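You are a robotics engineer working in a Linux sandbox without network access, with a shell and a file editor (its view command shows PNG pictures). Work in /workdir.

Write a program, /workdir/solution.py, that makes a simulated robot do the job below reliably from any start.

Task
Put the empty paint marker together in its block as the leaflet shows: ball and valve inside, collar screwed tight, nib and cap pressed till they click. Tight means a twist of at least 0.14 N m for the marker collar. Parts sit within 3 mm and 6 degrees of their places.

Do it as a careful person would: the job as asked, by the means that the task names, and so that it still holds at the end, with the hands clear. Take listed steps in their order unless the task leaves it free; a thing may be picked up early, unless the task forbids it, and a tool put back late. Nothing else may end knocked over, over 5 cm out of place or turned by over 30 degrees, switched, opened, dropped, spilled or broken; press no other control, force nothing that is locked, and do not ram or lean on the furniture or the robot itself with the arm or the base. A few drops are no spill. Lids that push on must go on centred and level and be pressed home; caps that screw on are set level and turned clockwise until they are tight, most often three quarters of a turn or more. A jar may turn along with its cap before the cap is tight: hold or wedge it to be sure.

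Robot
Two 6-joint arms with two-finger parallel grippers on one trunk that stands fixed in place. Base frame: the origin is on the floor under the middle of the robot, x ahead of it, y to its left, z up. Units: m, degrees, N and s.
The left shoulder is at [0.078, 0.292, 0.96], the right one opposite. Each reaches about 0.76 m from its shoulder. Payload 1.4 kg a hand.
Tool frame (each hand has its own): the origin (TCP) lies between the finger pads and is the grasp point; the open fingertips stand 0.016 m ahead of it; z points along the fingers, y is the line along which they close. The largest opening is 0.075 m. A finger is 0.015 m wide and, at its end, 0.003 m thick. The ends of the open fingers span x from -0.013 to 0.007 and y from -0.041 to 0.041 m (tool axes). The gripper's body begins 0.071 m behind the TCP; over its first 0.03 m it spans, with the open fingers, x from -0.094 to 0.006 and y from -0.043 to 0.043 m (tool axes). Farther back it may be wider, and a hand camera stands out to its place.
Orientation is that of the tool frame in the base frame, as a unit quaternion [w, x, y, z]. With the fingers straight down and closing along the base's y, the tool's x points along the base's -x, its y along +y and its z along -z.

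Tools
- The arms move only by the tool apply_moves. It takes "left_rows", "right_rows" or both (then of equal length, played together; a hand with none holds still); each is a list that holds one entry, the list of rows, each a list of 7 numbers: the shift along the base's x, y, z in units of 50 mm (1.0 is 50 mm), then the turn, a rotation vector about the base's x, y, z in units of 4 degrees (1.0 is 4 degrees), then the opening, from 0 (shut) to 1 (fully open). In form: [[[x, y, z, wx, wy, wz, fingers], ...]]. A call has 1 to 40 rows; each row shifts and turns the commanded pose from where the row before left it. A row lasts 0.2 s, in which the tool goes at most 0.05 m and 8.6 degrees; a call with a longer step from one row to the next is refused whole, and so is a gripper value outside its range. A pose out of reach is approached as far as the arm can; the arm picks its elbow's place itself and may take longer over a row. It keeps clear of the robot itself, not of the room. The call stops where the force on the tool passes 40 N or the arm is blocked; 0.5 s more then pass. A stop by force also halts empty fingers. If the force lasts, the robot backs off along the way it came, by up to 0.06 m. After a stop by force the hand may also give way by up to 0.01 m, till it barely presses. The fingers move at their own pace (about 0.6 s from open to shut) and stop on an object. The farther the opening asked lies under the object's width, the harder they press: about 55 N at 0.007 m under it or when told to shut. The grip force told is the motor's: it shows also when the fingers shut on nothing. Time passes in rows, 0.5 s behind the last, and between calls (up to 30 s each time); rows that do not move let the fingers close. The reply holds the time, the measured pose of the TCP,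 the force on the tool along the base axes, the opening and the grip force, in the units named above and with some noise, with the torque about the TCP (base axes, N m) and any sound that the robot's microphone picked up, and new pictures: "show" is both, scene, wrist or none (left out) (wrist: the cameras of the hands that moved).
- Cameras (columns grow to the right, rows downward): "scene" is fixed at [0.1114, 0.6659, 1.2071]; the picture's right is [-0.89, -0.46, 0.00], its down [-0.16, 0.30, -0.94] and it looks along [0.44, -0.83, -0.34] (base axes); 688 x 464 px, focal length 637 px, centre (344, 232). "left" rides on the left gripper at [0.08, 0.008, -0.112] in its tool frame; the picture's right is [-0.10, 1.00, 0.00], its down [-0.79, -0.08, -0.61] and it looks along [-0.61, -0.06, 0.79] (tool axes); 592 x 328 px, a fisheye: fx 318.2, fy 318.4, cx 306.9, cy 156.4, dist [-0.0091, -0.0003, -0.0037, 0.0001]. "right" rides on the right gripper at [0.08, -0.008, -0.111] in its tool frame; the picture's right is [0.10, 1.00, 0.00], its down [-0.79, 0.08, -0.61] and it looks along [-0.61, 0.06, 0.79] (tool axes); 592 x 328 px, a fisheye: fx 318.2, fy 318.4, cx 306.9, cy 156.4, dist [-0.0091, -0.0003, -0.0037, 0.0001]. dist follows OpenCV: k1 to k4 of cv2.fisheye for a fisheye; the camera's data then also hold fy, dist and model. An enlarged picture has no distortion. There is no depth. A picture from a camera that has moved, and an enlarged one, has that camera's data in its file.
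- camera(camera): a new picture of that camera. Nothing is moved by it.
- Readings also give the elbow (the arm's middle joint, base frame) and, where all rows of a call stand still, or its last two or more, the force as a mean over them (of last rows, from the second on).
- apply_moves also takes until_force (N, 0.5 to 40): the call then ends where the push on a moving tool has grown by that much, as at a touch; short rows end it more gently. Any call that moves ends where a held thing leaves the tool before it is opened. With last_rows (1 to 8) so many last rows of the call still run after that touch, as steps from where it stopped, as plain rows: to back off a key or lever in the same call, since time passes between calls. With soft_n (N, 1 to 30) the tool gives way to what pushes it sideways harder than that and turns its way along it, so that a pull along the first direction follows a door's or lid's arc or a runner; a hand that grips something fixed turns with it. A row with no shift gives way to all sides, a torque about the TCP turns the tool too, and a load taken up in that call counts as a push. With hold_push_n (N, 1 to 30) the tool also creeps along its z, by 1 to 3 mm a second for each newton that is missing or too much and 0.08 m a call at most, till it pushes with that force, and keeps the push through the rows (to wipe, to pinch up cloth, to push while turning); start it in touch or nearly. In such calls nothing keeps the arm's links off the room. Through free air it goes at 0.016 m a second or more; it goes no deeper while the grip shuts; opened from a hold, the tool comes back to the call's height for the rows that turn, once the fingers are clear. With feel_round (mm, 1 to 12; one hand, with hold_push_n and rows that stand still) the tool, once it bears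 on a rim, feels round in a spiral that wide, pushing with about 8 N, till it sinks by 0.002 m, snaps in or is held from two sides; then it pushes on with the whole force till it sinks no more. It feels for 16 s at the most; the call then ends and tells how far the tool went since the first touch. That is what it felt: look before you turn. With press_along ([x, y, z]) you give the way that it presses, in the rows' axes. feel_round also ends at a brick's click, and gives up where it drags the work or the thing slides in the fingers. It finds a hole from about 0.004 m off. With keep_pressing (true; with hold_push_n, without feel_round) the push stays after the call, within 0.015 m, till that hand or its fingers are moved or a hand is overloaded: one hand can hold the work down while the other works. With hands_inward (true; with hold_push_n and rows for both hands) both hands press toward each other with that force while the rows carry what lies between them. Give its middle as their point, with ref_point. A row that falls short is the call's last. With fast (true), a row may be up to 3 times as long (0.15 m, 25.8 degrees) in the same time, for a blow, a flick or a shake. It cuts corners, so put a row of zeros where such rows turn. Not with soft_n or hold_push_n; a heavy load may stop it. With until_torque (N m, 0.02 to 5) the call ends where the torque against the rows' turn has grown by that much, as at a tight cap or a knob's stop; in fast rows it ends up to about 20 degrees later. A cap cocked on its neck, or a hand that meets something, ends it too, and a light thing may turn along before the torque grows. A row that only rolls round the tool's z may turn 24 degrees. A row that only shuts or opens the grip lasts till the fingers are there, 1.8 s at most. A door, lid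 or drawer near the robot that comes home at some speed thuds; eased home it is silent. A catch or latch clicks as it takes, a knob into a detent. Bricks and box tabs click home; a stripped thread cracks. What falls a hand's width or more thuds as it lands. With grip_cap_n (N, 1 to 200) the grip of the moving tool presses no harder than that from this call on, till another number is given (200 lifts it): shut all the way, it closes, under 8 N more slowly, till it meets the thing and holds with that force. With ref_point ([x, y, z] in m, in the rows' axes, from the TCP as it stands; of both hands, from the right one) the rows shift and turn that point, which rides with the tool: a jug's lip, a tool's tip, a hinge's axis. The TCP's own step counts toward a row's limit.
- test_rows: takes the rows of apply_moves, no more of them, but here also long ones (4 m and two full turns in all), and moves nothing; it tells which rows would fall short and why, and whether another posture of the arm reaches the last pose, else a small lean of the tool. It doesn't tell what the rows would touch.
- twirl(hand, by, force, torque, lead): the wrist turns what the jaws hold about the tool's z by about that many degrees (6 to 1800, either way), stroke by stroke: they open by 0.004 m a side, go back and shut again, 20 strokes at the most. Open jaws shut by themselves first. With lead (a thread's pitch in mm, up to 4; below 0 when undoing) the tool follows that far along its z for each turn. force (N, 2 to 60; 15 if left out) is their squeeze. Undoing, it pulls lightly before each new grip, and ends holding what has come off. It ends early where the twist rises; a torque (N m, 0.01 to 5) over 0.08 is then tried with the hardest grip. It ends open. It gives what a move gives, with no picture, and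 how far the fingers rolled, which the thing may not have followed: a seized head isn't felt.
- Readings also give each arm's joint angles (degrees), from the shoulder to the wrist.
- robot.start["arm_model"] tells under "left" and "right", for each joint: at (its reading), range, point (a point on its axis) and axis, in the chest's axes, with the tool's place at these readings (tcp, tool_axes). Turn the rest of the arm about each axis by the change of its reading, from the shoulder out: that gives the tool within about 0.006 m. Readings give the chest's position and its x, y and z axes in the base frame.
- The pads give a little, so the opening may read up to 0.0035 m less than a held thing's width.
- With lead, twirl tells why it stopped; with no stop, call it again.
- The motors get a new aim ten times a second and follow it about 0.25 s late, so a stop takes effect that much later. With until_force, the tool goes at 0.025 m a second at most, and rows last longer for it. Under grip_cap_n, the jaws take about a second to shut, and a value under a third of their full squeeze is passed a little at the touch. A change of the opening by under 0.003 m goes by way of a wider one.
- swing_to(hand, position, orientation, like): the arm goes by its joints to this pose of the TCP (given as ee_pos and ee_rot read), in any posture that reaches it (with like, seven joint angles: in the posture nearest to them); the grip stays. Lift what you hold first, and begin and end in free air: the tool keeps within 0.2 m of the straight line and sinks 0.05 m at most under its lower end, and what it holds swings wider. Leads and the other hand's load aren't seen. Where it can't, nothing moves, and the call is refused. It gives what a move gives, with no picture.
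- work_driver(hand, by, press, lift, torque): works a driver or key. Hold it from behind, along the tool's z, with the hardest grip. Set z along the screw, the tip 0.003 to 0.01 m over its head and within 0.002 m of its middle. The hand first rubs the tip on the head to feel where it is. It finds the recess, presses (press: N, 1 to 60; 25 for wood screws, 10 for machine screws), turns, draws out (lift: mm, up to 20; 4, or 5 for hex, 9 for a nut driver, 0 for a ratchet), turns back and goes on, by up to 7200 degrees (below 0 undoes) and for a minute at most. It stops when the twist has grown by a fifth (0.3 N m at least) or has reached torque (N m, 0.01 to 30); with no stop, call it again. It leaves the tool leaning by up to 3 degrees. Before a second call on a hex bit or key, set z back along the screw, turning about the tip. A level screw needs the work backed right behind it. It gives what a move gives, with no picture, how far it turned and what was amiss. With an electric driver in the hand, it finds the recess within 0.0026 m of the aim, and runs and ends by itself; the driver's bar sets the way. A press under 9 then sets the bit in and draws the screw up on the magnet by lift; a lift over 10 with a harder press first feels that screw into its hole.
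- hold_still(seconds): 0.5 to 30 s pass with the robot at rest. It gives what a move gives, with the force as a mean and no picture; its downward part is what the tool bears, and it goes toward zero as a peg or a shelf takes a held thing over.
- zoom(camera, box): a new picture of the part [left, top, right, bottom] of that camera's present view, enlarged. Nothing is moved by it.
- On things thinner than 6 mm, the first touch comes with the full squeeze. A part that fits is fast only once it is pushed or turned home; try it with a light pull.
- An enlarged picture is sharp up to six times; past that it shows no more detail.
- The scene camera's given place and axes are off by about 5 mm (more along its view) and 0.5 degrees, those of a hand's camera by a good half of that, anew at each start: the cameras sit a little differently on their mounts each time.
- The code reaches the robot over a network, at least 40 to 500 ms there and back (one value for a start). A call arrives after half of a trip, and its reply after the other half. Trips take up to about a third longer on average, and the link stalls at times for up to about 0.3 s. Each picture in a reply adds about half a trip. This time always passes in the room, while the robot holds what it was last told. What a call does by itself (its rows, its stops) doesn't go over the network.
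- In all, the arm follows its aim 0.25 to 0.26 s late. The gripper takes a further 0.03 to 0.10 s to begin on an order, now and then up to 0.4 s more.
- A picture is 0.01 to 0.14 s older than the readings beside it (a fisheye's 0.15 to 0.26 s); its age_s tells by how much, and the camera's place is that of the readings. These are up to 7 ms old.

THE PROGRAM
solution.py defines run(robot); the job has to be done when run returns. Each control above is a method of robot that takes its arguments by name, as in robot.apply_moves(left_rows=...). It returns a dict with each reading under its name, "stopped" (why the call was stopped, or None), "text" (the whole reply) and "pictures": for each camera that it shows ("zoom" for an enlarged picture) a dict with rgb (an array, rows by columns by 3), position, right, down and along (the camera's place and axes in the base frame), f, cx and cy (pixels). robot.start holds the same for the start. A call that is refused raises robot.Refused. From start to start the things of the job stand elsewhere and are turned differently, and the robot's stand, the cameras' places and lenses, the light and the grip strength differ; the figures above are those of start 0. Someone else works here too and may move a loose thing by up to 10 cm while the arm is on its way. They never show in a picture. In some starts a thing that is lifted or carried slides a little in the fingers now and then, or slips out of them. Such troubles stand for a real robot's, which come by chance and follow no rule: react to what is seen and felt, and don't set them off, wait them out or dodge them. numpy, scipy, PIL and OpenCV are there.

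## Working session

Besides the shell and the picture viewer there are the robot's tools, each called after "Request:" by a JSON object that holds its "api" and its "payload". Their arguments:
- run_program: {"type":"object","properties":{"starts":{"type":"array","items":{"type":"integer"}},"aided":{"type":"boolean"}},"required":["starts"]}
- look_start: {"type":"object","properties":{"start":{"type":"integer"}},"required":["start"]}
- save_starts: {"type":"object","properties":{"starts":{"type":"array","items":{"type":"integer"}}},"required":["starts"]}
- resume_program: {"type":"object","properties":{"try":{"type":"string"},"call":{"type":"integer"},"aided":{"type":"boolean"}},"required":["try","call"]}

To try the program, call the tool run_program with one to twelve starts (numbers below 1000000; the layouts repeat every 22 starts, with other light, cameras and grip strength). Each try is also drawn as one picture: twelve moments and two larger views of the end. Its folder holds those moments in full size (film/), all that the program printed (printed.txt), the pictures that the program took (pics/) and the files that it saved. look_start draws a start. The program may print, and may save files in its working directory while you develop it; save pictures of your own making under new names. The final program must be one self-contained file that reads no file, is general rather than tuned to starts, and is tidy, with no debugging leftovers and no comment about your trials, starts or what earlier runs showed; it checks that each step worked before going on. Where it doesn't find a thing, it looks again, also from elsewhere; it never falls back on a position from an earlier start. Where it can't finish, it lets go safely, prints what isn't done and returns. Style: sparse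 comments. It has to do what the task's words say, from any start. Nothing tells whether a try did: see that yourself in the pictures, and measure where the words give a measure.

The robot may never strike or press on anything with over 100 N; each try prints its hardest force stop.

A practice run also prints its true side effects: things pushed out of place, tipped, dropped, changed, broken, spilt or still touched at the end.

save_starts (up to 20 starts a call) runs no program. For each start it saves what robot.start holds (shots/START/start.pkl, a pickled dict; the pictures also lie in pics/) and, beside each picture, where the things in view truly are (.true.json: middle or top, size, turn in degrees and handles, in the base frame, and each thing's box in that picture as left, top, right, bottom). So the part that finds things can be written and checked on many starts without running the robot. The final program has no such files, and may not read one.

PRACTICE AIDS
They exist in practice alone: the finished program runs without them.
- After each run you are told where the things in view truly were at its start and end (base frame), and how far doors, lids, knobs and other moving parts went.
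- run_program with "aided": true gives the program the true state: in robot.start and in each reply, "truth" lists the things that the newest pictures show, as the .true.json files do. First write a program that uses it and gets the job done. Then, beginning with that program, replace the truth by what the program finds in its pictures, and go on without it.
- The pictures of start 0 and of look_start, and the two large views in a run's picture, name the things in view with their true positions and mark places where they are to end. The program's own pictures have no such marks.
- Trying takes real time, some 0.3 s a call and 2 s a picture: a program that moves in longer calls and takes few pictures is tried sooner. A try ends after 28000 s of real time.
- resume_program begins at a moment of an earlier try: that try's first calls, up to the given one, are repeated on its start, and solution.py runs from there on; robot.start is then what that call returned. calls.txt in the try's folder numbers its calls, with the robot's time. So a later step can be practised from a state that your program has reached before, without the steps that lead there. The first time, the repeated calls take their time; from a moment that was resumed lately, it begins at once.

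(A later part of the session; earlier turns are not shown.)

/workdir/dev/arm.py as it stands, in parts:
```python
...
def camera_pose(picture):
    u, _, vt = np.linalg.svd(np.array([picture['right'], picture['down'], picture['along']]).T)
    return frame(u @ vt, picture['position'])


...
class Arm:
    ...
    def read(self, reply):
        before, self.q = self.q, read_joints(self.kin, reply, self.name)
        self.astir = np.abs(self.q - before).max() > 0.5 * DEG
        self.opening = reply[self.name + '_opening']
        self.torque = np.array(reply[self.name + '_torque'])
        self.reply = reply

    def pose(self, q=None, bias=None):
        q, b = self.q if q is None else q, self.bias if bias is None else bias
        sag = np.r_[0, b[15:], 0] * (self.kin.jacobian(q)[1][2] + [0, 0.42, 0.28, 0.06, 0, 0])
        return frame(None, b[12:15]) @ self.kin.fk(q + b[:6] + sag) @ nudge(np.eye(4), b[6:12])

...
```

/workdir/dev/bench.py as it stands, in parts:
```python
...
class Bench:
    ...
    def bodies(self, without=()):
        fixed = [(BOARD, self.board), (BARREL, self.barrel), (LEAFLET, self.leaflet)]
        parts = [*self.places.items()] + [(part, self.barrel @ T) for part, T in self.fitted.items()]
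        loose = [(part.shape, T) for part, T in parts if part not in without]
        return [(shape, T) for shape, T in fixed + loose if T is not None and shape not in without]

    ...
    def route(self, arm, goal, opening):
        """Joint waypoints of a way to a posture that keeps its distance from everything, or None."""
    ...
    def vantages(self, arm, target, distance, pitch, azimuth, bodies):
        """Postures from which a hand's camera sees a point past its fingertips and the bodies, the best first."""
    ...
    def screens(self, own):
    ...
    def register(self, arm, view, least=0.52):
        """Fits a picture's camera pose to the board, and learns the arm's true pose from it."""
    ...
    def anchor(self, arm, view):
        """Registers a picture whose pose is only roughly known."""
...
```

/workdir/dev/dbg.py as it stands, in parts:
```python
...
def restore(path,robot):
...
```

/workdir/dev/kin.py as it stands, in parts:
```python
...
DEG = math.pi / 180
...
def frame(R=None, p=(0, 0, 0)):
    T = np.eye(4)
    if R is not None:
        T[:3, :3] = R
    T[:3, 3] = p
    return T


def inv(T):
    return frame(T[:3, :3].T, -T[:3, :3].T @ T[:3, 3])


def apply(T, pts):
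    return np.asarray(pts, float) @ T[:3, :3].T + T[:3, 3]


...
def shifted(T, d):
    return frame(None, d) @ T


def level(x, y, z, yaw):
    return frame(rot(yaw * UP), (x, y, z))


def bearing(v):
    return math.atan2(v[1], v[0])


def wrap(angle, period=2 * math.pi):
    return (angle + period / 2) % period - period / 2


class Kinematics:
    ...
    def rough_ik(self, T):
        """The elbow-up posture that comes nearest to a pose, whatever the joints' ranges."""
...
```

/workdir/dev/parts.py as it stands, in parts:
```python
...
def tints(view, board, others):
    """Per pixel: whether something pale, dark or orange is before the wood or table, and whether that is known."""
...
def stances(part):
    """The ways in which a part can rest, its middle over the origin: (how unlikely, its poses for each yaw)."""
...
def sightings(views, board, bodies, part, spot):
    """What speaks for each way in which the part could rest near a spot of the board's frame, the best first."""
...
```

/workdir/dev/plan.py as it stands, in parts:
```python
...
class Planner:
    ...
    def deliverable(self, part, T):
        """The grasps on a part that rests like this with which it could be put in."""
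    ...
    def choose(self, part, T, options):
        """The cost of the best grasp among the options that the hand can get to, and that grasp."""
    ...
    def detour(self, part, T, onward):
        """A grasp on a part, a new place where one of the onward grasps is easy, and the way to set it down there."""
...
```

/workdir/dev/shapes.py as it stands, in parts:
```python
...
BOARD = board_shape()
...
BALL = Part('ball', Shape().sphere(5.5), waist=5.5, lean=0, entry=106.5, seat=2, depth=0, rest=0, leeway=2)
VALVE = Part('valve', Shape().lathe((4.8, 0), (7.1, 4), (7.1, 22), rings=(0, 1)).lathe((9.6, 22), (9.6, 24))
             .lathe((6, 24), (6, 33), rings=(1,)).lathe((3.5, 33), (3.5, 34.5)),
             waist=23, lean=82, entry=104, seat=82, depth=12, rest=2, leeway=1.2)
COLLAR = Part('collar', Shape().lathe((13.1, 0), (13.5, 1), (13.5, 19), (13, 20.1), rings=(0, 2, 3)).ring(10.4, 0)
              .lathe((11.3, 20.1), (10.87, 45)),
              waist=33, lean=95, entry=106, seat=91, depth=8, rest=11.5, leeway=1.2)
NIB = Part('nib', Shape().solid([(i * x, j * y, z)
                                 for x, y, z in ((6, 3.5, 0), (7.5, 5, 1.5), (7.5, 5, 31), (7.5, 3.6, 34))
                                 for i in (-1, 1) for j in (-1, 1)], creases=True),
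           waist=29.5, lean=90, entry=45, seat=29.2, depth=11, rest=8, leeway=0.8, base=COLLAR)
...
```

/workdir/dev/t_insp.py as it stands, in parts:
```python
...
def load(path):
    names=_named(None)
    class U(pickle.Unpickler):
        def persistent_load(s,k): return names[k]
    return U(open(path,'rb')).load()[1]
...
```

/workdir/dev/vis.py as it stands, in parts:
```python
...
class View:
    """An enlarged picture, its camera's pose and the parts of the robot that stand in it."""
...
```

```bash
cd /workdir && sed -n 613,640p solution.py; sed -n 699,1043p solution.py
```

```text
def remoteness(points):
    return np.maximum(np.abs(points[..., :2]) - [0.26, 0.14], 0).max(-1)


def floor_at(points):
    """The height of the board or table under points given in the board's frame."""
    return np.where((np.abs(points[..., :2]) < [0.2005, 0.0655]).all(-1), 0.0, -0.018)


@functools.lru_cache(maxsize=None)
def stances(part):
    """The ways in which a part can rest, its middle over the origin: (how unlikely, its poses for each yaw)."""
    if part is BALL:
        return [(0.0, np.eye(4)[None])]
    lying = rot([0, part.lean, 0])
    ways = [(0.0, np.eye(3), 180 if part is NIB else 1), (0.0, lying, 360)]
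    ways += [(0.02, lying @ rot(math.pi / 2 * UP), 360)] * (part is NIB)
    ways += [(0.1, rot([0, math.pi, 0]), 1)] * (part in (COLLAR, CAP))
    out = []
    for odds, R, span in ways:
        T = frame(R, np.r_[-R[:2] @ part.middle, -(part.shape.points @ R[2]).min()])
        out.append((odds, np.array([level(0, 0, 0, yaw * DEG) @ T for yaw in range(0, span, 10)])))
    return out


def contrast(views, part, poses, shifts):
    """For each pose and shift: the part's tint inside its outline, less that just outside."""
    total = 0
def agreement(views, shape, T, bodies, remote=0.0):
    """How well a body's edges lie on the pictures. Each may be a little off, the more the farther from the board."""
    doubt = 0.0003 + 0.015 * min(remote, 0.07)
    fits = [refine([view], shape, T, [doubt] * 3 + [10 * doubt] * 3, (4 * doubt,), bodies, 5.0)[1] for view in views]
    return float(sum(fit.support @ fit.counts for fit in fits) / (sum(fit.counts[0] for fit in fits) + 3))


def rest_fit(views, part, T, bodies, reaches=(0.004, 0.0012), remote=0.0):
    """Slides and turns a resting part till its edges lie on the pictures."""
    for reach in reaches:
        pivot = frame(None, part.middle)

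        def place(x, middle=T @ pivot):
            return nudge(middle, x) @ inv(pivot)
        turns = [0.03, 0.03, 0.15] if abs(T[2, 2]) < 0.9 else [0.003, 0.003, 0.15 if part is NIB else 1e-4]
        terms = [(view, part.shape, place) for view in views]
        fit = fit_edges(terms, [0.003, 0.003, 0.0001] + turns, reach, bodies, step=5.0)
        T = place(fit.x)
    return T, agreement(views, part.shape, T, bodies, remote)


def sightings(views, board, bodies, part, spot):
    """What speaks for each way in which the part could rest near a spot of the board's frame, the best first."""
    spots = spot + lattice(0.006 if part is BALL else 0.015, 0.0015 if part is BALL else 0.0025)
    spots[:, 2] = floor_at(spots)
    spots = apply(board, spots)
    middle = spots[len(spots) // 2]
    views = best_views(views, middle + 0.012 * UP, bodies, 7)
    guesses, found = [], []
    for odds, poses in stances(part) if views else ():
        scores = contrast(views, part, shifted(poses, middle), spots - middle)
        if scores.max() > 0.15:
            scores += 1.5 * likeness(views[:3], part, shifted(poses, middle), spots - middle)
            first = scores.max(1).argmax()
            for k in {first, (first + 18) % len(poses)}:
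                guesses.append((scores[k].max(), odds, shifted(poses[k], spots[scores[k].argmax()])))
    for score, odds, T in guesses:
        if score > 0.75 * max(g[0] for g in guesses):
            T, support = rest_fit(views[:5], part, T, bodies, remote=remoteness(spot))
            score = contrast(views, part, T[None], np.zeros((1, 3)))[0, 0] + support
            if part is CAP:
                # The edge of its mouth is faint, which would count against a mouth that faces the cameras.
                score += 0.1 * np.mean([unit(middle - view.pose[:3, 3])[:2] @ T[:2, 2] for view in views])
            found.append(Sighting(score - odds, support, part, T))
    return sorted(found, key=lambda s: -s.score)


def intrudes(a, b):
    """Tells whether the core of one sighted part would lie in or against another."""
    core = apply(inv(b.pose) @ a.pose, np.linspace(BALL.middle, a.part.length * UP - BALL.middle, 4))
    return any((core @ planes[:, :3].T + planes[:, 3]).max(1).min() < 0.003 for planes in b.part.shape.planes)


def detect(views, board, bodies, parts, misses=()):
    """The likeliest pose of each part, no two in one place. Misses: (part, point) where a close look found none."""
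    def middle(s):
        return apply(s.pose, s.part.middle)

    def worth(s):
        missed = sum(part is s.part and math.dist(point, middle(s)) < 0.015 for part, point in misses)
        return s.score - 2 * remoteness(apply(inv(board), middle(s))) - 0.25 * missed

    for view in views:
        view.tints = tints(view, board, [b for b in bodies if b[0] is not BOARD])
    spots = {tint: blobs(views, board, tint, 3 if tint == ORANGE else 8) for tint in {TINT[part] for part in parts}}
    seen = [s for part in parts for spot in spots[TINT[part]] for s in sightings(views, board, bodies, part, spot)]
    chosen = {}
    for s in sorted(seen, key=worth, reverse=True):
        apart = not any(intrudes(s, other) or intrudes(other, s) for other in chosen.values())
        if s.part not in chosen and worth(s) > 0.6 and apart:
            chosen[s.part] = s
    return {part: s.pose for part, s in chosen.items()}


# ---------------------------------------------------------------- one arm

class Trouble(Exception):
    """A step did not work out."""


def camera_pose(picture):
    u, _, vt = np.linalg.svd(np.array([picture['right'], picture['down'], picture['along']]).T)
    return frame(u @ vt, picture['position'])


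@functools.lru_cache(maxsize=None)
def hand_spheres(opening, eye):
    """Spheres (x, y, z, r) that cover the hand; its opening and its camera's y are in mm."""
    z, heel, thick = np.array(FINGER, float)[::-1].T
    rows = []
    for h in (16, 12, 8, 3, -3, -9, -17, -26, -36, -44, -51, -66):
        back, t = np.interp(h, z, heel), np.interp(h, z, thick)
        for x in np.linspace(6, back, int((6 - back) / (4 if h > 0 else 9)) + 1):
            rows += [(x, side * (opening / 2 + y), h, 0) for side in (-1, 1) for y in (0, t)]
    rows += [(x, y, -78, 12) for x in (-84, -64, -44, -24, -4) for y in (-34, -12, 12, 34)]
    rows += [(x, y, -62, 7) for x in range(-90, 1, 15) for y in (-36, 36)]
    rows += [(-44, 0, h, 33) for h in (-105, -130, -155, -180)] + [(-82, y, -100, 16) for y in (-8, 8)]
    return np.array(rows + [(x, eye * x / 80, -122, 10) for x in range(-5, 70, 14)] + [(87, eye, -122, 17)]) * MM


class Arm:
    """Moves one arm past its joints' friction and keeps a model of where its hand truly is."""

    UNITS, GRAIN = np.repeat([[50 * MM, 4 * DEG], [0.1 * MM, 0.01 * DEG]], 3, 1)
    # Per joint: the dead band either way, N m per radian, and the scatter of where it stops.
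    PLAY = np.array([[0.38, 1.2, 0.8, 0.95, 0.7, 0.65], [0.38, 1.55, 1.3, 1.0, 0.7, 0.7]]) * DEG
    STIFFNESS = np.array([80.0, 80.0, 80.0, 10.0, 10.0, 10.0])
    SCATTER = np.array([0.07, 0.12, 0.14, 0.09, 0.06, 0.06]) * DEG
    # With its elbow any straighter than this, the arm wanders off its aim.
    LEAST_BEND = 14.8 * DEG
    # The spread of the unknowns: joint offsets, the tool's shift and turn, the stand's shift, sag.
    BIAS = np.r_[np.array([1.5, 1.0, 1.0, 2.5, 2.0, 2.5]) * DEG, [0.0012] * 3, [0.3 * DEG] * 3, [0.012] * 3,
                 0.02, 0.02, 0.05, 0.05]

    def __init__(self, robot, name):
        start = robot.start
        self.robot, self.name = robot, name
        self.kin = Kinematics(start['arm_model'][name], np.round(start['chest position'], 3))
        self.eye = 8 if name == 'left' else -8
        self.heard, self.shunned, self.in_step, self.q = '', [], True, np.zeros(6)
        self.read(start)
        self.command, self.aim = self.kin.fk(self.q), self.q
        self.jaw = self.opening
        self.play, self.kick = self.PLAY.copy(), np.tile([2.4, 1.6, 1.5, 1.5, 1.6, 1.65], (2, 1))
        self.mount = inv(self.command) @ camera_pose(start['pictures'][name])
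        self.bias, self.doubt = np.zeros(len(self.BIAS)), np.diag(self.BIAS ** 2)
        self.checked_at = self.q
        self.load = self.exit = self.mate = None

    def read(self, reply):
        before, self.q = self.q, read_joints(self.kin, reply, self.name)
        self.astir = np.abs(self.q - before).max() > 0.5 * DEG
        self.opening = reply[self.name + '_opening']
        self.torque = np.array(reply[self.name + '_torque'])
        self.reply = reply

    def pose(self, q=None, bias=None):
        q, b = self.q if q is None else q, self.bias if bias is None else bias
        sag = np.r_[0, b[15:], 0] * (self.kin.jacobian(q)[1][2] + [0, 0.42, 0.28, 0.06, 0, 0])
        return frame(None, b[12:15]) @ self.kin.fk(q + b[:6] + sag) @ nudge(np.eye(4), b[6:12])

    def rough_joints(self, T):
        b = self.bias
        return self.kin.rough_ik(frame(None, -b[12:15]) @ T @ inv(nudge(np.eye(4), b[6:12]))) - b[:6]

    def reach(self, T, margin):
        """Rough joint readings for a true pose, or None if it is out of reach."""
        q = self.rough_joints(T)
        return q if self.slack(q) > margin else None

    def joints(self, T):
        goal = T
        for _ in range(4):
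            goal = nudge(goal, gap(self.pose(self.rough_joints(goal)), T))
        q = self.kin.folded(self.rough_joints(goal), self.LEAST_BEND + self.PLAY[1, 2])
        return np.clip(q, self.kin.low + DEG, self.kin.high - DEG)

    def slack(self, q):
        """How far a posture is from the joints' ends, a straight elbow, a folded wrist and the robot itself."""
        kin = self.kin
        slack = min((q - kin.low).min(), (kin.high - q).min(), (q[2] + kin.bend - self.LEAST_BEND) / 2.3,
                    (math.pi / 2 - abs(q[4] - math.pi / 2)) / 3)
        return min(slack, self.body_room(q) * DEG / 0.002) if slack > 0 and q[2] > 95 * DEG else slack

    def body_room(self, q):
        """How far the hand is from the space that the robot keeps free round its upper arm and its shelf."""
        T, _, (_, shoulder, elbow, *_) = self.kin.chain(q)
        hand, bone, shelf = hand_spheres(42, self.eye), elbow - shoulder, STAND.pieces[0]
        at = apply(T, hand[:, :3])
        nearest = shoulder + np.clip((at - shoulder) @ bone / (bone @ bone), 0, 1)[:, None] * bone
        return min(np.linalg.norm(at - nearest, axis=1).min() - 0.075,
                   (np.linalg.norm(at - np.clip(at, shelf.min(0), shelf.max(0)), axis=1) - hand[:, 3]).min() - 0.011)

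    def spheres(self, q, opening, load=None, pose=None):
        T, _, p = self.kin.chain(q + self.bias[:6])
        wrist = apply(T, self.kin.wrist)
        links = np.vstack([np.linspace(p[1], p[2], 5)[1:], np.linspace(p[2], p[3], 6)[1:],
                           wrist + 0.06 * unit(p[4] - wrist)]) + self.bias[12:15]
        T = frame(None, self.bias[12:15]) @ T @ nudge(np.eye(4), self.bias[6:12]) if pose is None else pose
        hand = hand_spheres(round(opening / MM), self.eye)
        if load:
            hand = np.vstack([hand, np.pad(apply(load[1], load[0].shape.points[::2]), ((0, 0), (0, 1)))])
        return np.vstack([np.c_[links, np.full(len(links), 0.047)], np.c_[apply(T, hand[:, :3]), hand[:, 3]]])

    def camera_model(self):
        """The camera's pose, how it depends on the biases, and its covariance."""
        C = self.pose() @ self.mount
        H = np.stack([gap(C, self.pose(None, self.bias + d) @ self.mount) / 1e-4
                      for d in np.eye(len(self.bias)) * 1e-4], 1)
        drift = min(np.linalg.norm(self.q - self.checked_at), 0.7)
        self.doubt[:6, :6] += np.eye(6) * drift * (0.06 * DEG) ** 2
        self.checked_at = self.q
        J = H[:, :6]
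        return C, H, H @ self.doubt @ H.T + J @ J.T * (0.04 * DEG) ** 2 + np.diag([1e-8] * 6)

    def correct(self, H, S, shift, info):
        gain = self.doubt @ H.T @ np.linalg.inv(S)
        self.bias = self.bias + gain @ shift
        self.doubt = self.doubt - gain @ (S - np.linalg.inv(np.linalg.inv(S) + info)) @ gain.T

    def send(self, aims, **options):
        """Plays joint aims, one to a row."""
        rows = []
        for q in aims:
            q = self.kin.folded(q, self.LEAST_BEND)
            T = self.kin.fk(np.clip(q, self.kin.low + 0.3 * DEG, self.kin.high - 0.3 * DEG))
            d = gap(self.command, T)
            n = int(max(np.linalg.norm(d[:3]) / 0.045, np.linalg.norm(d[3:]) / (8 * DEG))) + 1
            step = np.round(d / n / self.GRAIN) * self.GRAIN
            rows += [[*(step / self.UNITS).tolist(), float(np.clip(self.jaw / FULL, 0, 1))]] * n
            self.command = nudge(self.command, n * step)
        self.aim = aims[-1]
        for i in range(0, len(rows), 40):
            reply = self.robot.apply_moves(**{self.name + '_rows': [rows[i:i + 40]]}, **options)
            self.read(reply)
            self.mate.read(reply)
            self.heard += str(reply.get('heard', ''))
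            if reply['stopped'] or 'out of reach' in reply['text']:
                self.shunned.append(aims[-1])
                for arm in (self, self.mate):
                    arm.command, arm.aim, arm.in_step = arm.kin.fk(arm.q), arm.q, False
                    arm.resync()
                raise Trouble(f'the {self.name} arm fell short: {reply["stopped"] or "out of reach"}')

    def calm(self):
        """Waits till the arm stands still: stretched out, it trails its aim past the end of a call."""
        for _ in range(4):
            if self.astir:
                self.send([self.aim])

    def resync(self):
        """Rows count from the commanded pose, which a stop resets. This gives it a known value again."""
        x, y, z, w = Rotation.from_matrix(self.command[:3, :3]).as_quat().tolist()
        with contextlib.suppress(self.robot.Refused):
            self.read(self.robot.swing_to(hand=self.name, position=self.command[:3, 3].tolist(),
                                          orientation=[w, x, y, z], like=self.reply[self.name + '_joint angles']))
            self.in_step = not self.reply['stopped']

    def lead(self, way):
        """How far each joint's aim has to run ahead of it to move it that way, or to leave it at rest."""
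        ahead, behind = self.play
        return (ahead - behind + np.sign(way) * (ahead + behind)) / 2

    def follow(self, path, rest=True, free=True):
        """Runs along joint waypoints, leading each joint by its dead band, which is learnt from moves in free air."""
        start, aims, way = self.q, [], np.zeros(6)
        for before, q in zip([start] + path, path):
            way = np.where(np.abs(q - before) > 0.02 * DEG, np.sign(q - before), way)
            aims.append(q + self.lead(way))
        self.send(aims + aims[-1:] * 2 + [path[-1] + self.lead(0)] * rest)
        if not self.in_step:
            self.resync()
        elif rest and free:
            short = np.clip((path[-1] - self.q) * way, -0.6 * DEG, 0.6 * DEG)
            for j in np.flatnonzero((path[-1] - start) * way > 0.5 * DEG):
                self.play[int(way[j] < 0), j] += 0.35 * short[j]
            self.play = np.clip(self.play, 0.4 * self.PLAY, 1.6 * self.PLAY)

    def effort(self, q, point):
        """The offsets of the joints' aims that press down on a point with one newton."""
        J = self.kin.jacobian(q + self.bias[:6])[1]
        return J.T @ np.r_[-UP, np.cross(UP, point - self.pose(q)[:3, 3])] / self.STIFFNESS

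    def tap(self, dq):
        """Shifts joints by less than their dead band, with one short pulse."""
        start, rest, side = self.q, self.lead(0), (np.int8(dq < 0), np.arange(6))
        self.send([start + rest + (self.lead(dq) - rest) * self.kick[side] + 1.3 * dq, start + rest])
        share = np.clip((self.q - start) / (dq + 1e-9), 0, 2.5)
        self.kick[side] = np.clip(self.kick[side] + (dq != 0) * 0.13 * (1 - share), 0.9, 3.0)

    def glide(self, T, pace=0.008, **manner):
        """Moves straight to a true pose, at that many metres a row."""
        start = self.pose()
        d = gap(start, T)
        n = int(max(np.linalg.norm(d[:3]) / pace, np.linalg.norm(d[3:]) / (pace * 8))) + 1
        self.sweep([nudge(start, d * t) for t in np.linspace(0, 1, n + 1)[1:]], **manner)

    def sweep(self, poses, **manner):
        self.follow([self.joints(T) for T in poses], **manner)

    def nod(self, rise, aside=0.0):
        """Raises the hand by the shoulder alone, so that it strays little, and swings it aside by the base joint."""
        J = self.kin.jacobian(self.q)[1]
        swings = np.linspace(0, aside, int(abs(aside) / 0.0015) + 2)[1:] / np.linalg.norm(J[:2, 0])
        self.follow([self.q + np.r_[swing, rise / J[2, 1], np.zeros(4)] for swing in swings], free=rise > 0)

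    def settle(self, T, point, across, height, done=lambda: False):
        """Brings a point of the hand to its place, each time with as few joints as will do."""
        weight = 1 / np.array([across, across, height] + [1.5 * DEG] * 3)
        tip, lowest = frame(None, point), 0.003
        if self.reach(T, 0.0) is None:
            raise Trouble(f'the {self.name} arm cannot reach its goal')
        for attempt in range(24):
            now = self.pose()
            error = gap(now @ tip, T @ tip)
            # A hand that never gets lower rests on something.
            lowest = np.clip(-error[2], 0, lowest)
            error[2] += lowest * (attempt > 4)
            error *= weight
            size = max(np.linalg.norm(error[:2]), abs(error[2]), np.linalg.norm(error[3:]))
            if size < max(1, attempt / 8) or done():
                return
            J = self.kin.jacobian(self.q + self.bias[:6])[1]
            J[:3] += np.cross(J[3:].T, now[:3, :3] @ tip[:3, 3]).T
            J *= weight[:, None]
            options = []
            for used in itertools.product((0.0, 1.0), repeat=6):
                A = J * used
                dq = np.linalg.solve(A.T @ A + np.eye(6) / (5 * DEG) ** 2, A.T @ error)
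                cost = ((A @ dq - error) ** 2).sum() + ((A * self.SCATTER) ** 2).sum() + dq @ dq / (5 * DEG) ** 2
                options.append((cost, used, dq))
            dq = min(options[1:])[2]
            if np.abs(dq).max() < 0.7 * DEG and abs(dq[0]) < 0.15 * DEG:
                self.tap(dq)
            else:
                self.follow([self.q + dq])
        self.shunned.append(self.q)
        self.in_step = False
        raise Trouble(f'the {self.name} hand does not get to its place')

    def grip(self, opening, force=None):
        self.jaw = opening
        self.send([self.aim] * 2, **({} if force is None else {'grip_cap_n': force}))

    def relax(self, opening):
        """Takes the strain out of the joints, then opens the fingers."""
        self.send([self.q + self.lead(0)])
        self.grip(opening, 200)

    def withdraw(self):
        """Lets go and leaves a tight spot by the way that was noted on going in."""
        self.load = None
        if self.exit:
            opening, shift = self.exit
            self.relax(opening)
            self.glide(shifted(self.pose(), shift), 0.006)
            self.exit = None


# ---------------------------------------------------------------- the bench: looking and moving about

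HOME = np.array([-8, 5, 80, 70, 90, 0]) * DEG
BERTH = np.array([0.02, 0.058, 0.035])  # from things, from the surfaces, from the other arm
UNSEEN_FLOOR = 0.905
```

```bash
cd /workdir && cat dev/t5.py; ls /tmp/w | head -50 | tr '\n' ' '; nproc; grep -n "def restore" -A25 dev/dbg.py
```

```text
import sys,os;sys.path.insert(0,'/workdir/dev'); os.makedirs('/tmp/w',exist_ok=True); os.chdir('/tmp/w')
import dv;globals().update(dv.load(*os.environ.get('LIB','kin vis shapes find parts arm bench survey plan job dbg').split()))
dv.say=print
def survey(s):
    b,views,seen=restore(glob.glob(f'/workdir/runs/02[45]_start{s}/ck_survey.pkl')[0],None)
    for v in views: v.soft=cv2.GaussianBlur(v.rgb.astype(np.float32),(0,0),0.8)
    B=(seen.get('board') or seen['barrel'])[0]; W=b.board@inv(level(*B['centre'][:2],.758,B['yaw']*DEG)); tr={}
    for p in PARTS:
        if p.name in seen:
            t=seen[p.name][-1]; tr[p]=dict(c=apply(W,t['centre']),tilt=t['tilt'],yaw=t['yaw']*DEG+bearing(W[:,0]),moved=t['centre']!=seen[p.name][0]['centre'])
    return b,views,tr
def close(s):
    b,out,seen=restore(glob.glob(f'/workdir/runs/026_start{s}/ck_close.pkl')[0],None)
    for v in sum(out.values(),[]): v.soft=cv2.GaussianBlur(v.rgb.astype(np.float32),(0,0),0.8); v.tints=tints(v,b.board,b.bodies([BOARD,*PARTS]))
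    B=(seen.get('board') or seen['barrel'])[0]; W=b.board@inv(level(*B['centre'][:2],.758,B['yaw']*DEG)); tr={}
    for p in PARTS:
        if p.name in seen:
            t=seen[p.name][-1]; tr[p]=dict(c=apply(W,t['centre']),tilt=t['tilt'],yaw=t['yaw']*DEG+bearing(W[:,0]),raw=t)
    return b,out,tr
ck_L0.pkl ck_L1.pkl ck_L10.pkl ck_L11.pkl ck_L12.pkl ck_L13.pkl ck_L14.pkl ck_L15.pkl ck_L16.pkl ck_L17.pkl ck_L18.pkl ck_L19.pkl ck_L2.pkl ck_L20.pkl ck_L21.pkl ck_L3.pkl ck_L4.pkl ck_L5.pkl ck_L6.pkl ck_L7.pkl ck_L8.pkl ck_L9.pkl log.txt 2
51:def restore(path,robot):
52-    names=_named(robot)
53-    class U(pickle.Unpickler):
54-        def persistent_load(s,k): return names[k]
55-    n,obj=U(open(path,'rb')).load()
56-    if robot: robot.n=n
57-    b=obj.bench if hasattr(obj,'bench') else obj[0] if isinstance(obj,tuple) else obj
58-    for a in b.arms: a.__dict__.update({'eye':8 if a.name=='left' else -8,'in_step':True,'astir':False,'shunned':[],**a.__dict__})
59-    return obj
60-def true(robot,*names):
61-    robot.zoom(camera='scene',box=[0,0,688,464])
62-    return {n:[robot.truth[n][k] for k in ('centre','yaw','tilt')] for n in names if n in robot.truth}
```

```bash
cd /workdir && cat > dev/t33.py <<'E'
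exec(open('/workdir/dev/t5.py').read())
import json
dv.trace=lambda k,*a: 0
def desc(g): return f"{g.arm.name[0]}{math.degrees(math.atan2(-g.hold[2,0],-g.hold[2,2])):4.0f}" if g else '-----'
# where the nib lay
f='/workdir/runs/068_start312/pics/662_zoom'; j=json.load(open(f+'.json')); im=cv2.imread(f+'.png'); print(im.shape,{k:j[k] for k in('f','cx','cy')})
s=im.shape[1]/390; u,v=347*s,193*s
d=np.array(j['along'])+np.array(j['right'])*(u-j['cx'])/j['f']+np.array(j['down'])*(v-j['cy'])/j['f']; p=np.array(j['position']); at=p+d*(0.7475-p[2])/d[2]; print(at)
b=restore('/tmp/w/ck_L4.pkl',None); P=Planner(b); print(b.board[:3,3])
for p in (BALL,VALVE,COLLAR): b.places.pop(p); b.fitted[p]=level(0,0,p.seat,0)
b.fitted[COLLAR]=level(0,0,COLLAR.seat,(-33+90)*DEG)
for slot in (-36,-33,-30,54,57,60):
  b.fitted[COLLAR]=level(0,0,COLLAR.seat,(slot+90)*DEG)
  for k in (10,11,12,28,29,30):
    T=shifted(stances(NIB)[2][1][k],[at[0],at[1],b.table]); 
    if abs(T[2,0])<.5: T=shifted(stances(NIB)[1][1][k],[at[0],at[1],b.table])
    b.places[NIB]=T; t=time.time()
    on=P.deliverable(NIB,T); c,g=P.choose(NIB,T,on); d=c>7 and P.detour(NIB,T,on)
    print(slot,k*10,len(on),round(c,1),desc(g),d and desc(d[0]),round(time.time()-t,1))
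E
python dev/t33.py
```

```text
(464, 688, 3) {'f': 1064.7, 'cx': 450.0, 'cy': 76.5}
[0.34 0.14 0.75]
[0.56 0.08 0.75]
-36 100 29 3.4 l  60 False 0.1
-36 110 29 inf ----- l-100 3.3
-36 120 29 inf ----- l -94 3.3
-36 280 29 2.8 l  60 False 0.1
-36 290 29 2.9 l  60 False 0.2
-36 300 29 3.0 l  65 False 0.1
-33 100 29 3.3 l  60 False 0.1
-33 110 29 inf ----- l-100 3.0
-33 120 29 inf ----- l -94 3.0
-33 280 29 2.8 l  60 False 0.1
-33 290 29 2.9 l  60 False 0.1
-33 300 29 3.0 l  65 False 0.1
-30 100 29 3.3 l  60 False 0.1
-30 110 29 inf ----- l-100 3.5
-30 120 29 inf ----- l -94 3.4
-30 280 29 2.8 l  60 False 0.1
-30 290 29 2.9 l  60 False 0.1
-30 300 29 3.0 l  65 False 0.1
54 100 29 inf ----- l-100 1.8
54 110 29 inf ----- l-100 1.7
54 120 29 inf ----- l -94 1.8
54 280 29 inf ----- l  80 1.9
54 290 29 inf ----- l  80 1.9
54 300 29 3.6 r  60 False 0.1
57 100 29 inf ----- l-100 2.1
57 110 29 inf ----- l-100 1.8
57 120 29 inf ----- l -94 1.8
57 280 29 inf ----- l  80 1.9
57 290 29 inf ----- l  80 1.7
57 300 29 3.6 r  60 False 0.1
60 100 29 inf ----- l-100 2.0
60 110 29 inf ----- l-100 1.8
60 120 29 inf ----- l -94 1.6
60 280 29 inf ----- l  80 1.9
60 290 29 inf ----- l  80 1.8
60 300 29 3.6 r  60 False 0.1
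```

```bash
cd /workdir && cat > dev/t34.py <<'E'
exec(open('/workdir/dev/t5.py').read())
dv.trace=lambda k,*a: 0
seen=set()
for s in range(22):
  b=restore(f'/tmp/w/ck_L{s}.pkl',None); P=Planner(b)
  for p in (BALL,VALVE,COLLAR): b.places.pop(p); b.fitted[p]=level(0,0,p.seat,0)
  T0=b.places[NIB]; out=[]
  for st in (1,2):
    row=''
    for slot in range(0,180,6):
      b.fitted[COLLAR]=level(0,0,COLLAR.seat,slot*DEG)
      T=shifted(stances(NIB)[st][1][0],[.35,0,b.table]); on=P.deliverable(NIB,T)
      row+='#' if not on else str(min(9,int(min(o[0] for o in on))))
    out.append(row)
  print(f'{s:2}',b.board[:2,3],*out,'stands' if T0[2,2]>.9 else 'narrow' if abs(T0[2,0])>.7 else 'flat',flush=True)
E
time python dev/t34.py
```

```text
 0 [0.56 0.02] 322222222111222222222222222222 222222222222223332222222222222 stands
 1 [0.51 0.04] 222222222111222222221112222222 222222222222222232222222222222 stands
 2 [ 0.57 -0.01] 322222222222222222211122222222 222222222222223333222222222222 stands
 3 [0.46 0.07] 211122222222221112222222222222 222222222222222222222222222222 narrow
 4 [0.56 0.08] 322222222211112222222222222222 222222222222233333222222222222 stands
 5 [ 0.43 -0.09] 222222222222221112222222221112 222222222222222222222222222222 flat
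 6 [0.44 0.07] 211122222222221112222222222222 222222222222222222222222222222 stands
 7 [ 0.57 -0.05] 322222222222222222111222222222 222222222222223332222222222222 stands
 8 [0.44 0.08] 221112222222221112222222222222 222222222222222222222222222222 stands
 9 [ 0.42 -0.08] 222222222222211122222222222111 222222222222222222222222222222 stands
10 [ 0.41 -0.09] 222222222222211112222222222111 222222222222222222222222222222 stands
11 [0.5  0.09] 222222222211122222222222222222 222222222222222332222222222222 stands
12 [ 0.42 -0.08] 222222222222221112222222222111 222222222222222222222222222222 flat
13 [0.44 0.07] 211122222222211112222222222222 222222222222222222222222222222 stands
14 [0.51 0.07] 221112222222221122222222222222 222222223222222222222222222222 stands
15 [ 0.56 -0.06] 222222222222222222111222222222 222222222222223333222222222222 stands
16 [ 0.51 -0.01] 222222221111222222211112222222 222222222222222322222222222222 stands
17 [0.51 0.04] 222222222111222222221112222222 222222222222222222222222222222 stands
18 [0.44 0.07] 211122222222221112222222222222 222222222222222222222222222222 stands
19 [0.5  0.03] 222222222111222222221112222222 222222222222222222222222222222 stands
20 [0.5  0.07] 221112222222211122222222222222 222222223222222222222222222222 stands
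21 [0.44 0.08] 211122222222221112222222222222 222222222222222222222222222222 stands
real	2m7.325s
user	2m4.058s
sys	0m0.126s
```

```bash
cd /workdir && cat dev/e15.py; cat dev/build.sh; grep -n "scene would be" dev/*.py
```

```text
import glob
RESUME=None
def run(robot):
    robot=Counter(robot); first=0
    if RESUME: J=restore(glob.glob('/workdir/runs/%s/ck_%s.pkl'%RESUME)[0],robot); first=int(RESUME[1][0])
    else: J=Job(robot)
    count=collections.Counter()
    def hook(name):
        f=getattr(Job,name)
        def g(self,*a):
            key=f'{i}{name[:3]}'; count[key]+=1
            checkpoint(key+str(count[key]),robot,self); return f(self,*a)
        setattr(Job,name,g)
    for n in ('install','screw','press'): hook(n)
    try:
        for i,part in list(enumerate(PARTS))[first:]:
            if RESUME and i==first and RESUME[1][1:4]!='ins' and J.attempt(J.screw if i==2 else functools.partial(J.press,part)): continue
            say('####',part.name,'cpu',int(time.process_time()))
            if not J.persist(functools.partial(J.install,part)): say('FAILED',part.name); print('FAILED',part.name); break
        else: say('DONE',J.persist(J.recover))
    except Exception:
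        import traceback; say('CRASH',traceback.format_exc()); print('CRASH')
    pickle.dump(SENT,open('sent.pkl','wb'))
#!/bin/bash
cd /workdir; cat dev/{kin,vis,shapes,find,parts,arm,bench,survey,plan,job,dbg,$1}.py > solution.py
```

```bash
cd /workdir && dev/build.sh e15 && grep -n "scene_known" dev/dbg.py; grep -n "trace(" dev/survey.py dev/job.py | cut -c1-200
```

```text
dev/survey.py:43:                trace('note', 'leaflet', eye and eye.name, support)
dev/survey.py:65:        trace('note', 'track', gap(bench.board, board) * 1000, supports)
dev/survey.py:102:        trace('note', 'board', bench.board[:3, 3] * 1000, bearing(bench.board[:3, 0]) / DEG)
dev/survey.py:120:        trace('note', 'barrel', agreement(views, BARREL, bench.barrel, bench.bodies()))
dev/survey.py:142:                trace('note', 'review', part.name, support)
dev/survey.py:169:        trace('inspected', part, views, bench, T)
dev/survey.py:170:        trace('note', 'inspect', part.name, len(views), [np.r_[s.score, s.support, s.pose[2, 2]] for s in found[:3]])
dev/job.py:29:        trace('note', 'watch', fit.x * 1000, fit.support, [v.known for v in views])
dev/job.py:35:            trace('note', 'unplaced', mean_support(fit), fit.counts, fit.x * 1000) if not view.known else 0
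dev/job.py:48:        trace('fitted', part.name, views, part.shape, starts[0], best[1], best[2]) if best[0] else 0
dev/job.py:86:        trace('note', 'seated', part.name, (bench.fitted[part][2, 3] - seat[2, 3]) * 1000, bench.fitted[part][:2, 2:].ravel() * 1000)
dev/job.py:101:        trace('note', 'followed', (height - COLLAR.seat) * 1000, gap(bench.board, T) * 1000)
dev/job.py:124:        trace('note', 'peek', max(map(mean_support, fits)))
dev/job.py:139:        trace('note', 'slot', score, bearing(T[:3, 0]) / DEG)
dev/job.py:167:        trace('fitted', 'recheck', [view], part.shape, bench.places[part], T, Fit(0, 0, support, 0))
dev/job.py:174:        trace('note', 'pick', part.name, arm.name, grasp.hold[2], grasp[2:])
dev/job.py:188:        trace('note', 'gripped', part.name, arm.opening)
dev/job.py:229:            trace('note', 'cost', cost)
dev/job.py:284:            trace('note', 'aimed', self.foot(arm) * 1000)
dev/job.py:295:            trace('note', 'pass', self.foot(arm) * 1000)
dev/job.py:314:                    trace('note', 'swing', aside, self.foot(arm) * 1000)
dev/job.py:315:            trace('note', 'dip', self.foot(arm) * 1000)
dev/job.py:327:            trace('note', 'lower', self.foot(arm) * 1000)
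dev/job.py:396:        trace('note', 'collar grip', arm.opening * 1000)
dev/job.py:410:            trace('note', 'twist', twist, arm.mate.torque[2])
dev/job.py:440:                trace('note', 'end', turner.torque[2])
dev/job.py:446:                trace('note', 'idle', np.array(idle)[:, 1])
dev/job.py:482:            trace('note', 'press', force)
dev/job.py:519:            trace('trouble', trouble)
```

Request:
{"api": "run_program", "payload": {"starts": [312], "aided": true}}

```text
start 312: the program ran to its end; ended at 1259 s after 769 calls; force stops 0; side effects: none; picture: runs/069_start312/film.png
truly, at the start (base frame, m): mixing ball middle [0.602, 0.24, 0.763], turned 14.0 degrees; marker valve middle [0.503, 0.086, 0.775], turned -130.0 degrees; marker collar middle [0.454, 0.163, 0.753], turned 98.0 degrees; felt nib middle [0.456, -0.006, 0.757], turned 130.0 degrees; jumbo marker cap middle [0.528, 0.223, 0.782], turned 150.0 degrees; empty marker barrel middle [0.56, 0.09, 0.81], turned -90.0 degrees; marker filling board middle [0.56, 0.09, 0.767], turned -90.0 degrees
truly, at the end (base frame, m): marker valve middle [0.557, 0.086, 0.857], turned -32.0 degrees; marker collar middle [0.558, 0.086, 0.871], turned -30.0 degrees; felt nib middle [0.558, 0.086, 0.895], turned 150.0 degrees; jumbo marker cap middle [0.558, 0.086, 0.893], turned 149.0 degrees; empty marker barrel middle [0.558, 0.087, 0.81], turned -92.0 degrees; marker filling board middle [0.558, 0.086, 0.767], turned -90.0 degrees; paint marker leaflet middle [0.753, 0.228, 0.873], turned -88.0 degrees
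the valve is no longer where it was
```

```bash
cd /workdir && sed -n 264,292p dev/final_068.py; ls runs/069_start312/*.pkl; for k in 665 666 670 671; do cat runs/068_start312/pics/${k}_zoom.json | tr -d '\n '; echo; done; ls runs/068_start312/pics | sed -n 415,432p | tr '\n' ' '
```

```text
class View:
    """An enlarged picture, its camera's pose and the parts of the robot that stand in it."""

    def __init__(self, picture, pose, screens=()):
        self.rgb = picture['rgb']
        self.f, self.centre = picture['f'], np.array([picture['cx'], picture['cy']]) - 0.5
        self.size = np.array(self.rgb.shape[1::-1])
        self.soft = cv2.GaussianBlur(self.rgb.astype(np.float32), (0, 0), 0.8)
        self.pose, self.known, self.tints = pose, False, None
        self.screens = [(shape, inv(pose) @ T, grow) for shape, T, grow in screens]

    def pixels(self, local):
        return local[..., :2] / np.maximum(local[..., 2:], 0.01) * self.f + self.centre

    def project(self, points):
        return self.pixels(apply(inv(self.pose), points))

    def scale(self, point):
        return self.f / max(apply(inv(self.pose), point)[2], 0.03)

    def inside(self, uv, margin=3):
        return ((uv > margin) & (uv < self.size - 1 - margin)).all(-1)

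    @staticmethod
    def sample(image, uv):
        flat = np.float32(uv).reshape(-1, uv.shape[-2], 2)
        out = cv2.remap(image, flat, None, cv2.INTER_LINEAR, borderMode=cv2.BORDER_REPLICATE)
        return out.reshape(uv.shape[:-1] + image.shape[2:])

runs/069_start312/ck_0ins1.pkl
runs/069_start312/ck_1ins1.pkl
runs/069_start312/ck_1ins2.pkl
runs/069_start312/ck_2ins1.pkl
runs/069_start312/ck_2scr1.pkl
runs/069_start312/ck_3ins1.pkl
runs/069_start312/ck_3pre1.pkl
runs/069_start312/ck_4ins1.pkl
runs/069_start312/ck_4pre1.pkl
runs/069_start312/sent.pkl

{"position":[0.3282,0.1933,0.941],"right":[0.8943,0.4425,-0.0669],"down":[0.4168,-0.7692,0.4843],"along":[0.1628,-0.4609,-0.8724],"f":457.1,"cx":320.3,"cy":278.5,"age_s":0.192}

{"position":[0.2538,0.0902,0.9152],"right":[-0.4362,0.8981,0.0567],"down":[0.6141,0.251,0.7483],"along":[0.6578,0.3612,-0.661],"f":457.1,"cx":320.3,"cy":278.5,"age_s":0.178}
661_zoom.json 661_zoom.png 662_zoom.json 662_zoom.png 663_zoom.json 663_zoom.png 666_zoom.json 666_zoom.png 667_zoom.json 667_zoom.png 671_zoom.json 671_zoom.png 672_zoom.json 672_zoom.png 675_zoom.json 675_zoom.png 676_zoom.json 676_zoom.png cat: runs/068_start312/pics/665_zoom.json: No such file or directory
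cat: runs/068_start312/pics/670_zoom.json: No such file or directory
```

```bash
cd /workdir && cat > dev/t35.py <<'E'
exec(open('/workdir/dev/t5.py').read())
import json
dv.trace=lambda k,*a: 0
def desc(g): return f"{g.arm.name[0]}{math.degrees(math.atan2(-g.hold[2,0],-g.hold[2,2])):4.0f}" if g else '-----'
PP=sorted(glob.glob('/workdir/runs/068_start312/pics/*.png'))
for ids in ((209,210,211,212),(225,226,227,228),(280,281,282,283)):
  J=restore('/workdir/runs/069_start312/ck_3ins1.pkl',None); b=J.bench; arm=b.arms[0]; P=J.planner
  b.fitted[COLLAR]=level(0,0,COLLAR.seat,(-33+90)*DEG)
  M0=None; views=[]; middle=np.array([.342,.138,b.table+.007]); b.places.pop(NIB)
  st=b.lenses['left']
  for i in ids:
    j=json.load(open(PP[i][:-3]+'json')); j['rgb']=cv2.imread(PP[i])[...,::-1].copy()
    M0=frame(np.array([[-0.10,1,0],[-.79,-.08,-.61],[-.61,-.06,.79]]).T,[.08,.008,-.112]); u,_,vt=np.linalg.svd(M0[:3,:3]); M0[:3,:3]=u@vt
    arm.q=arm.kin.rough_ik(camera_pose(j)@inv(M0)); arm.opening=0
    v=View(j,arm.pose()@arm.mount,b.screens(arm)); k=b.register(arm,v,.6 if i==ids[0] or i==ids[2] else .52)
    print(i,k,arm.q/DEG)
    if not k and i in ids[::2]: print(' anchor',b.anchor(arm,v))
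    if i in ids[1::2]:
      v.known=k; v.tints=tints(v,b.board,b.bodies([BOARD,*b.places])); views.append(v)
      found=sightings(views,b.board,b.bodies([NIB]),NIB,apply(inv(b.board),middle))
      for s in found[:4]: print('   ',round(s.score,2),round(s.support,2),apply(s.pose,NIB.middle)*1000,s.pose[:3,2],s.pose[2,0].round(2))
  T=b.places[NIB]=found[0].pose
  radial=bearing(T[:3,3]-arm.kin.point[0]); vs=b.vantages(arm,apply(T,NIB.middle),.2,58*DEG,radial+wrap(bearing(T[:3,2])-radial,math.pi),b.bodies([NIB]))
  print('vant',len(vs),[bool(b.route(arm,q,0)) for q in vs[:4]])
  on=P.deliverable(NIB,T); c,g=P.choose(NIB,T,on); d=c>7 and P.detour(NIB,T,on)
  print(len(on),round(c,1),desc(g),d and desc(d[0]))
E
python dev/t35.py
```

```text
209 False [-110.8    75.09   42.25  178.11   66.58   -4.98]
 anchor False
210 True [ 33.63  39.25  91.83  58.32  90.99 -24.54]
    1.75 0.85 [334.26 147.27 740.24] [-0.54  0.84 -0.03] -1.0
    1.65 0.75 [333.59 147.21 740.22] [ 0.54 -0.84 -0.03] -1.0
    1.42 0.62 [335.22 145.77 749.68] [0. 0. 1.] 0.0
211 False [ 33.63  39.24  91.83  58.33  90.99 -24.54]
 anchor False
212 True [ 28.68  22.19 114.9   39.15 100.7   59.63]
    1.54 0.82 [334.48 147.16 741.04] [-0.55  0.84 -0.03] -1.0
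    1.46 0.74 [334.53 147.2  741.1 ] [ 0.54 -0.84  0.02] -1.0
    1.2 0.54 [329.52 154.57 749.51] [-0. -0.  1.] 0.0
vant 70 [True, True, True, True]
29 inf ----- l -95
225 False [22.82 33.78 68.08 47.74 88.71 -0.08]
 anchor False
226 True [ 33.93  39.42  91.03  59.13  91.   -24.53]
    1.75 0.84 [334.23 147.23 740.24] [-0.54  0.84 -0.04] -1.0
    1.64 0.75 [333.55 147.16 740.22] [ 0.55 -0.84 -0.03] -1.0
    1.49 0.66 [330.25 153.26 749.66] [ 0. -0.  1.] 0.0
227 False [ 33.93  39.42  91.03  59.12  91.   -24.53]
 anchor False
228 True [ 28.73  22.96 114.38  39.32 100.5   59.16]
    1.47 0.77 [333.96 146.85 740.72] [-0.54  0.84  0.02] -1.0
    1.46 0.74 [334.64 146.97 740.9 ] [ 0.54 -0.84  0.06] -1.0
    1.21 0.54 [329.55 154.34 749.51] [-0. -0.  1.] 0.0
vant 70 [True, True, True, True]
25 inf ----- l -93
280 False [22.78 33.57 68.47 47.41 88.54 -0.13]
 anchor False
281 True [ 33.86  39.28  91.36  58.92  90.99 -24.62]
    1.74 0.84 [334.36 147.   740.22] [-0.55  0.84 -0.05] -1.0
    1.64 0.74 [333.75 147.05 740.21] [ 0.54 -0.84 -0.01] -1.0
    1.5 0.67 [330.39 153.12 749.66] [ 0. -0.  1.] 0.0
282 False [ 33.85  39.29  91.33  58.92  91.   -24.63]
 anchor False
283 True [ 28.88  22.53 115.27  38.88 100.3   59.43]
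    1.51 0.8 [334.46 147.1  740.94] [-0.55  0.84 -0.04] -1.0
    1.44 0.73 [334.49 147.26 741.1 ] [ 0.54 -0.84  0.02] -1.0
    1.18 0.53 [329.39 154.62 749.69] [ 0. -0.  1.] 0.0
vant 70 [True, True, True, True]
27 inf ----- l -96
```

```bash
cd /workdir && sed -i 's/for ids in ((209,210,211,212),(225,226,227,228),(280,281,282,283))/for ids in ((210,211,212,213),(226,227,228,229),(281,282,283,284))/' dev/t35.py && python dev/t35.py; sed -n 610,625p runs/068_start312/calls.txt
```

```text
210 False [ 33.63  39.25  91.83  58.32  90.99 -24.54]
 anchor False
211 False [ 33.63  39.24  91.83  58.33  90.99 -24.54]
    1.73 0.82 [334.5  147.83 740.34] [-0.55  0.83 -0.05] -1.0
    1.64 0.73 [333.54 148.47 740.22] [ 0.54 -0.83  0.09] -0.99
    1.4 0.6 [335.43 146.42 749.69] [-0.01 -0.    1.  ] 0.0
212 True [ 28.68  22.19 114.9   39.15 100.7   59.63]
213 False [ 28.68  22.19 114.9   39.15 100.7   59.63]
    1.67 0.82 [334.86 147.26 741.36] [-0.55  0.83  0.01] -1.0
    1.55 0.7 [334.06 148.47 741.36] [ 0.55 -0.83 -0.02] -1.0
vant 69 [True, True, True, True]
33 inf ----- None
226 True [ 33.93  39.42  91.03  59.13  91.   -24.53]
227 False [ 33.93  39.42  91.03  59.12  91.   -24.53]
    1.71 0.81 [334.29 147.43 740.28] [-0.55  0.83 -0.05] -1.0
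    1.62 0.71 [333.59 147.69 740.31] [ 0.54 -0.84 -0.04] -1.0
    1.41 0.59 [335.36 145.75 749.69] [-0.01 -0.01  1.  ] -0.0
228 True [ 28.73  22.96 114.38  39.32 100.5   59.16]
229 False [ 28.73  22.96 114.38  39.32 100.5   59.16]
    1.65 0.8 [334.57 146.93 741.99] [-0.55  0.83  0.  ] -1.0
    1.51 0.7 [333.52 147.81 740.54] [ 0.54 -0.84 -0.  ] -1.0
    1.11 0.46 [329.99 153.82 750.09] [-0.01  0.    1.  ] -0.01
vant 73 [True, True, True, True]
36 inf ----- None
281 False [ 33.86  39.28  91.36  58.92  90.99 -24.62]
 anchor False
282 False [ 33.85  39.29  91.33  58.92  91.   -24.63]
    1.74 0.83 [334.54 147.36 740.3 ] [-0.55  0.83 -0.05] -1.0
    1.57 0.66 [334.02 147.72 740.31] [ 0.55 -0.84 -0.04] -1.0
    1.4 0.58 [335.56 145.79 749.67] [-0.01 -0.    1.  ] 0.0
283 True [ 28.88  22.53 115.27  38.88 100.3   59.43]
284 False [ 28.87  22.55 115.25  38.89 100.3   59.42]
    1.67 0.83 [334.69 147.1  741.54] [-0.55  0.84  0.  ] -1.0
    1.53 0.69 [333.97 148.22 741.48] [ 0.55 -0.83  0.  ] -1.0
    1.12 0.45 [329.51 154.73 749.84] [ 0. -0.  1.] 0.0
vant 69 [True, True, True, True]
33 inf ----- None
610 963.4 s zoom
611 975.9 s apply_moves
612 976.8 s apply_moves
613 977.0 s zoom
614 977.7 s zoom
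615 984.2 s apply_moves
616 985.1 s apply_moves
617 985.4 s zoom
618 985.8 s zoom
619 995.3 s apply_moves
620 996.3 s apply_moves
621 996.5 s zoom
622 996.9 s zoom
623 1010.1 s apply_moves
624 1011.0 s apply_moves
625 1011.2 s zoom
```

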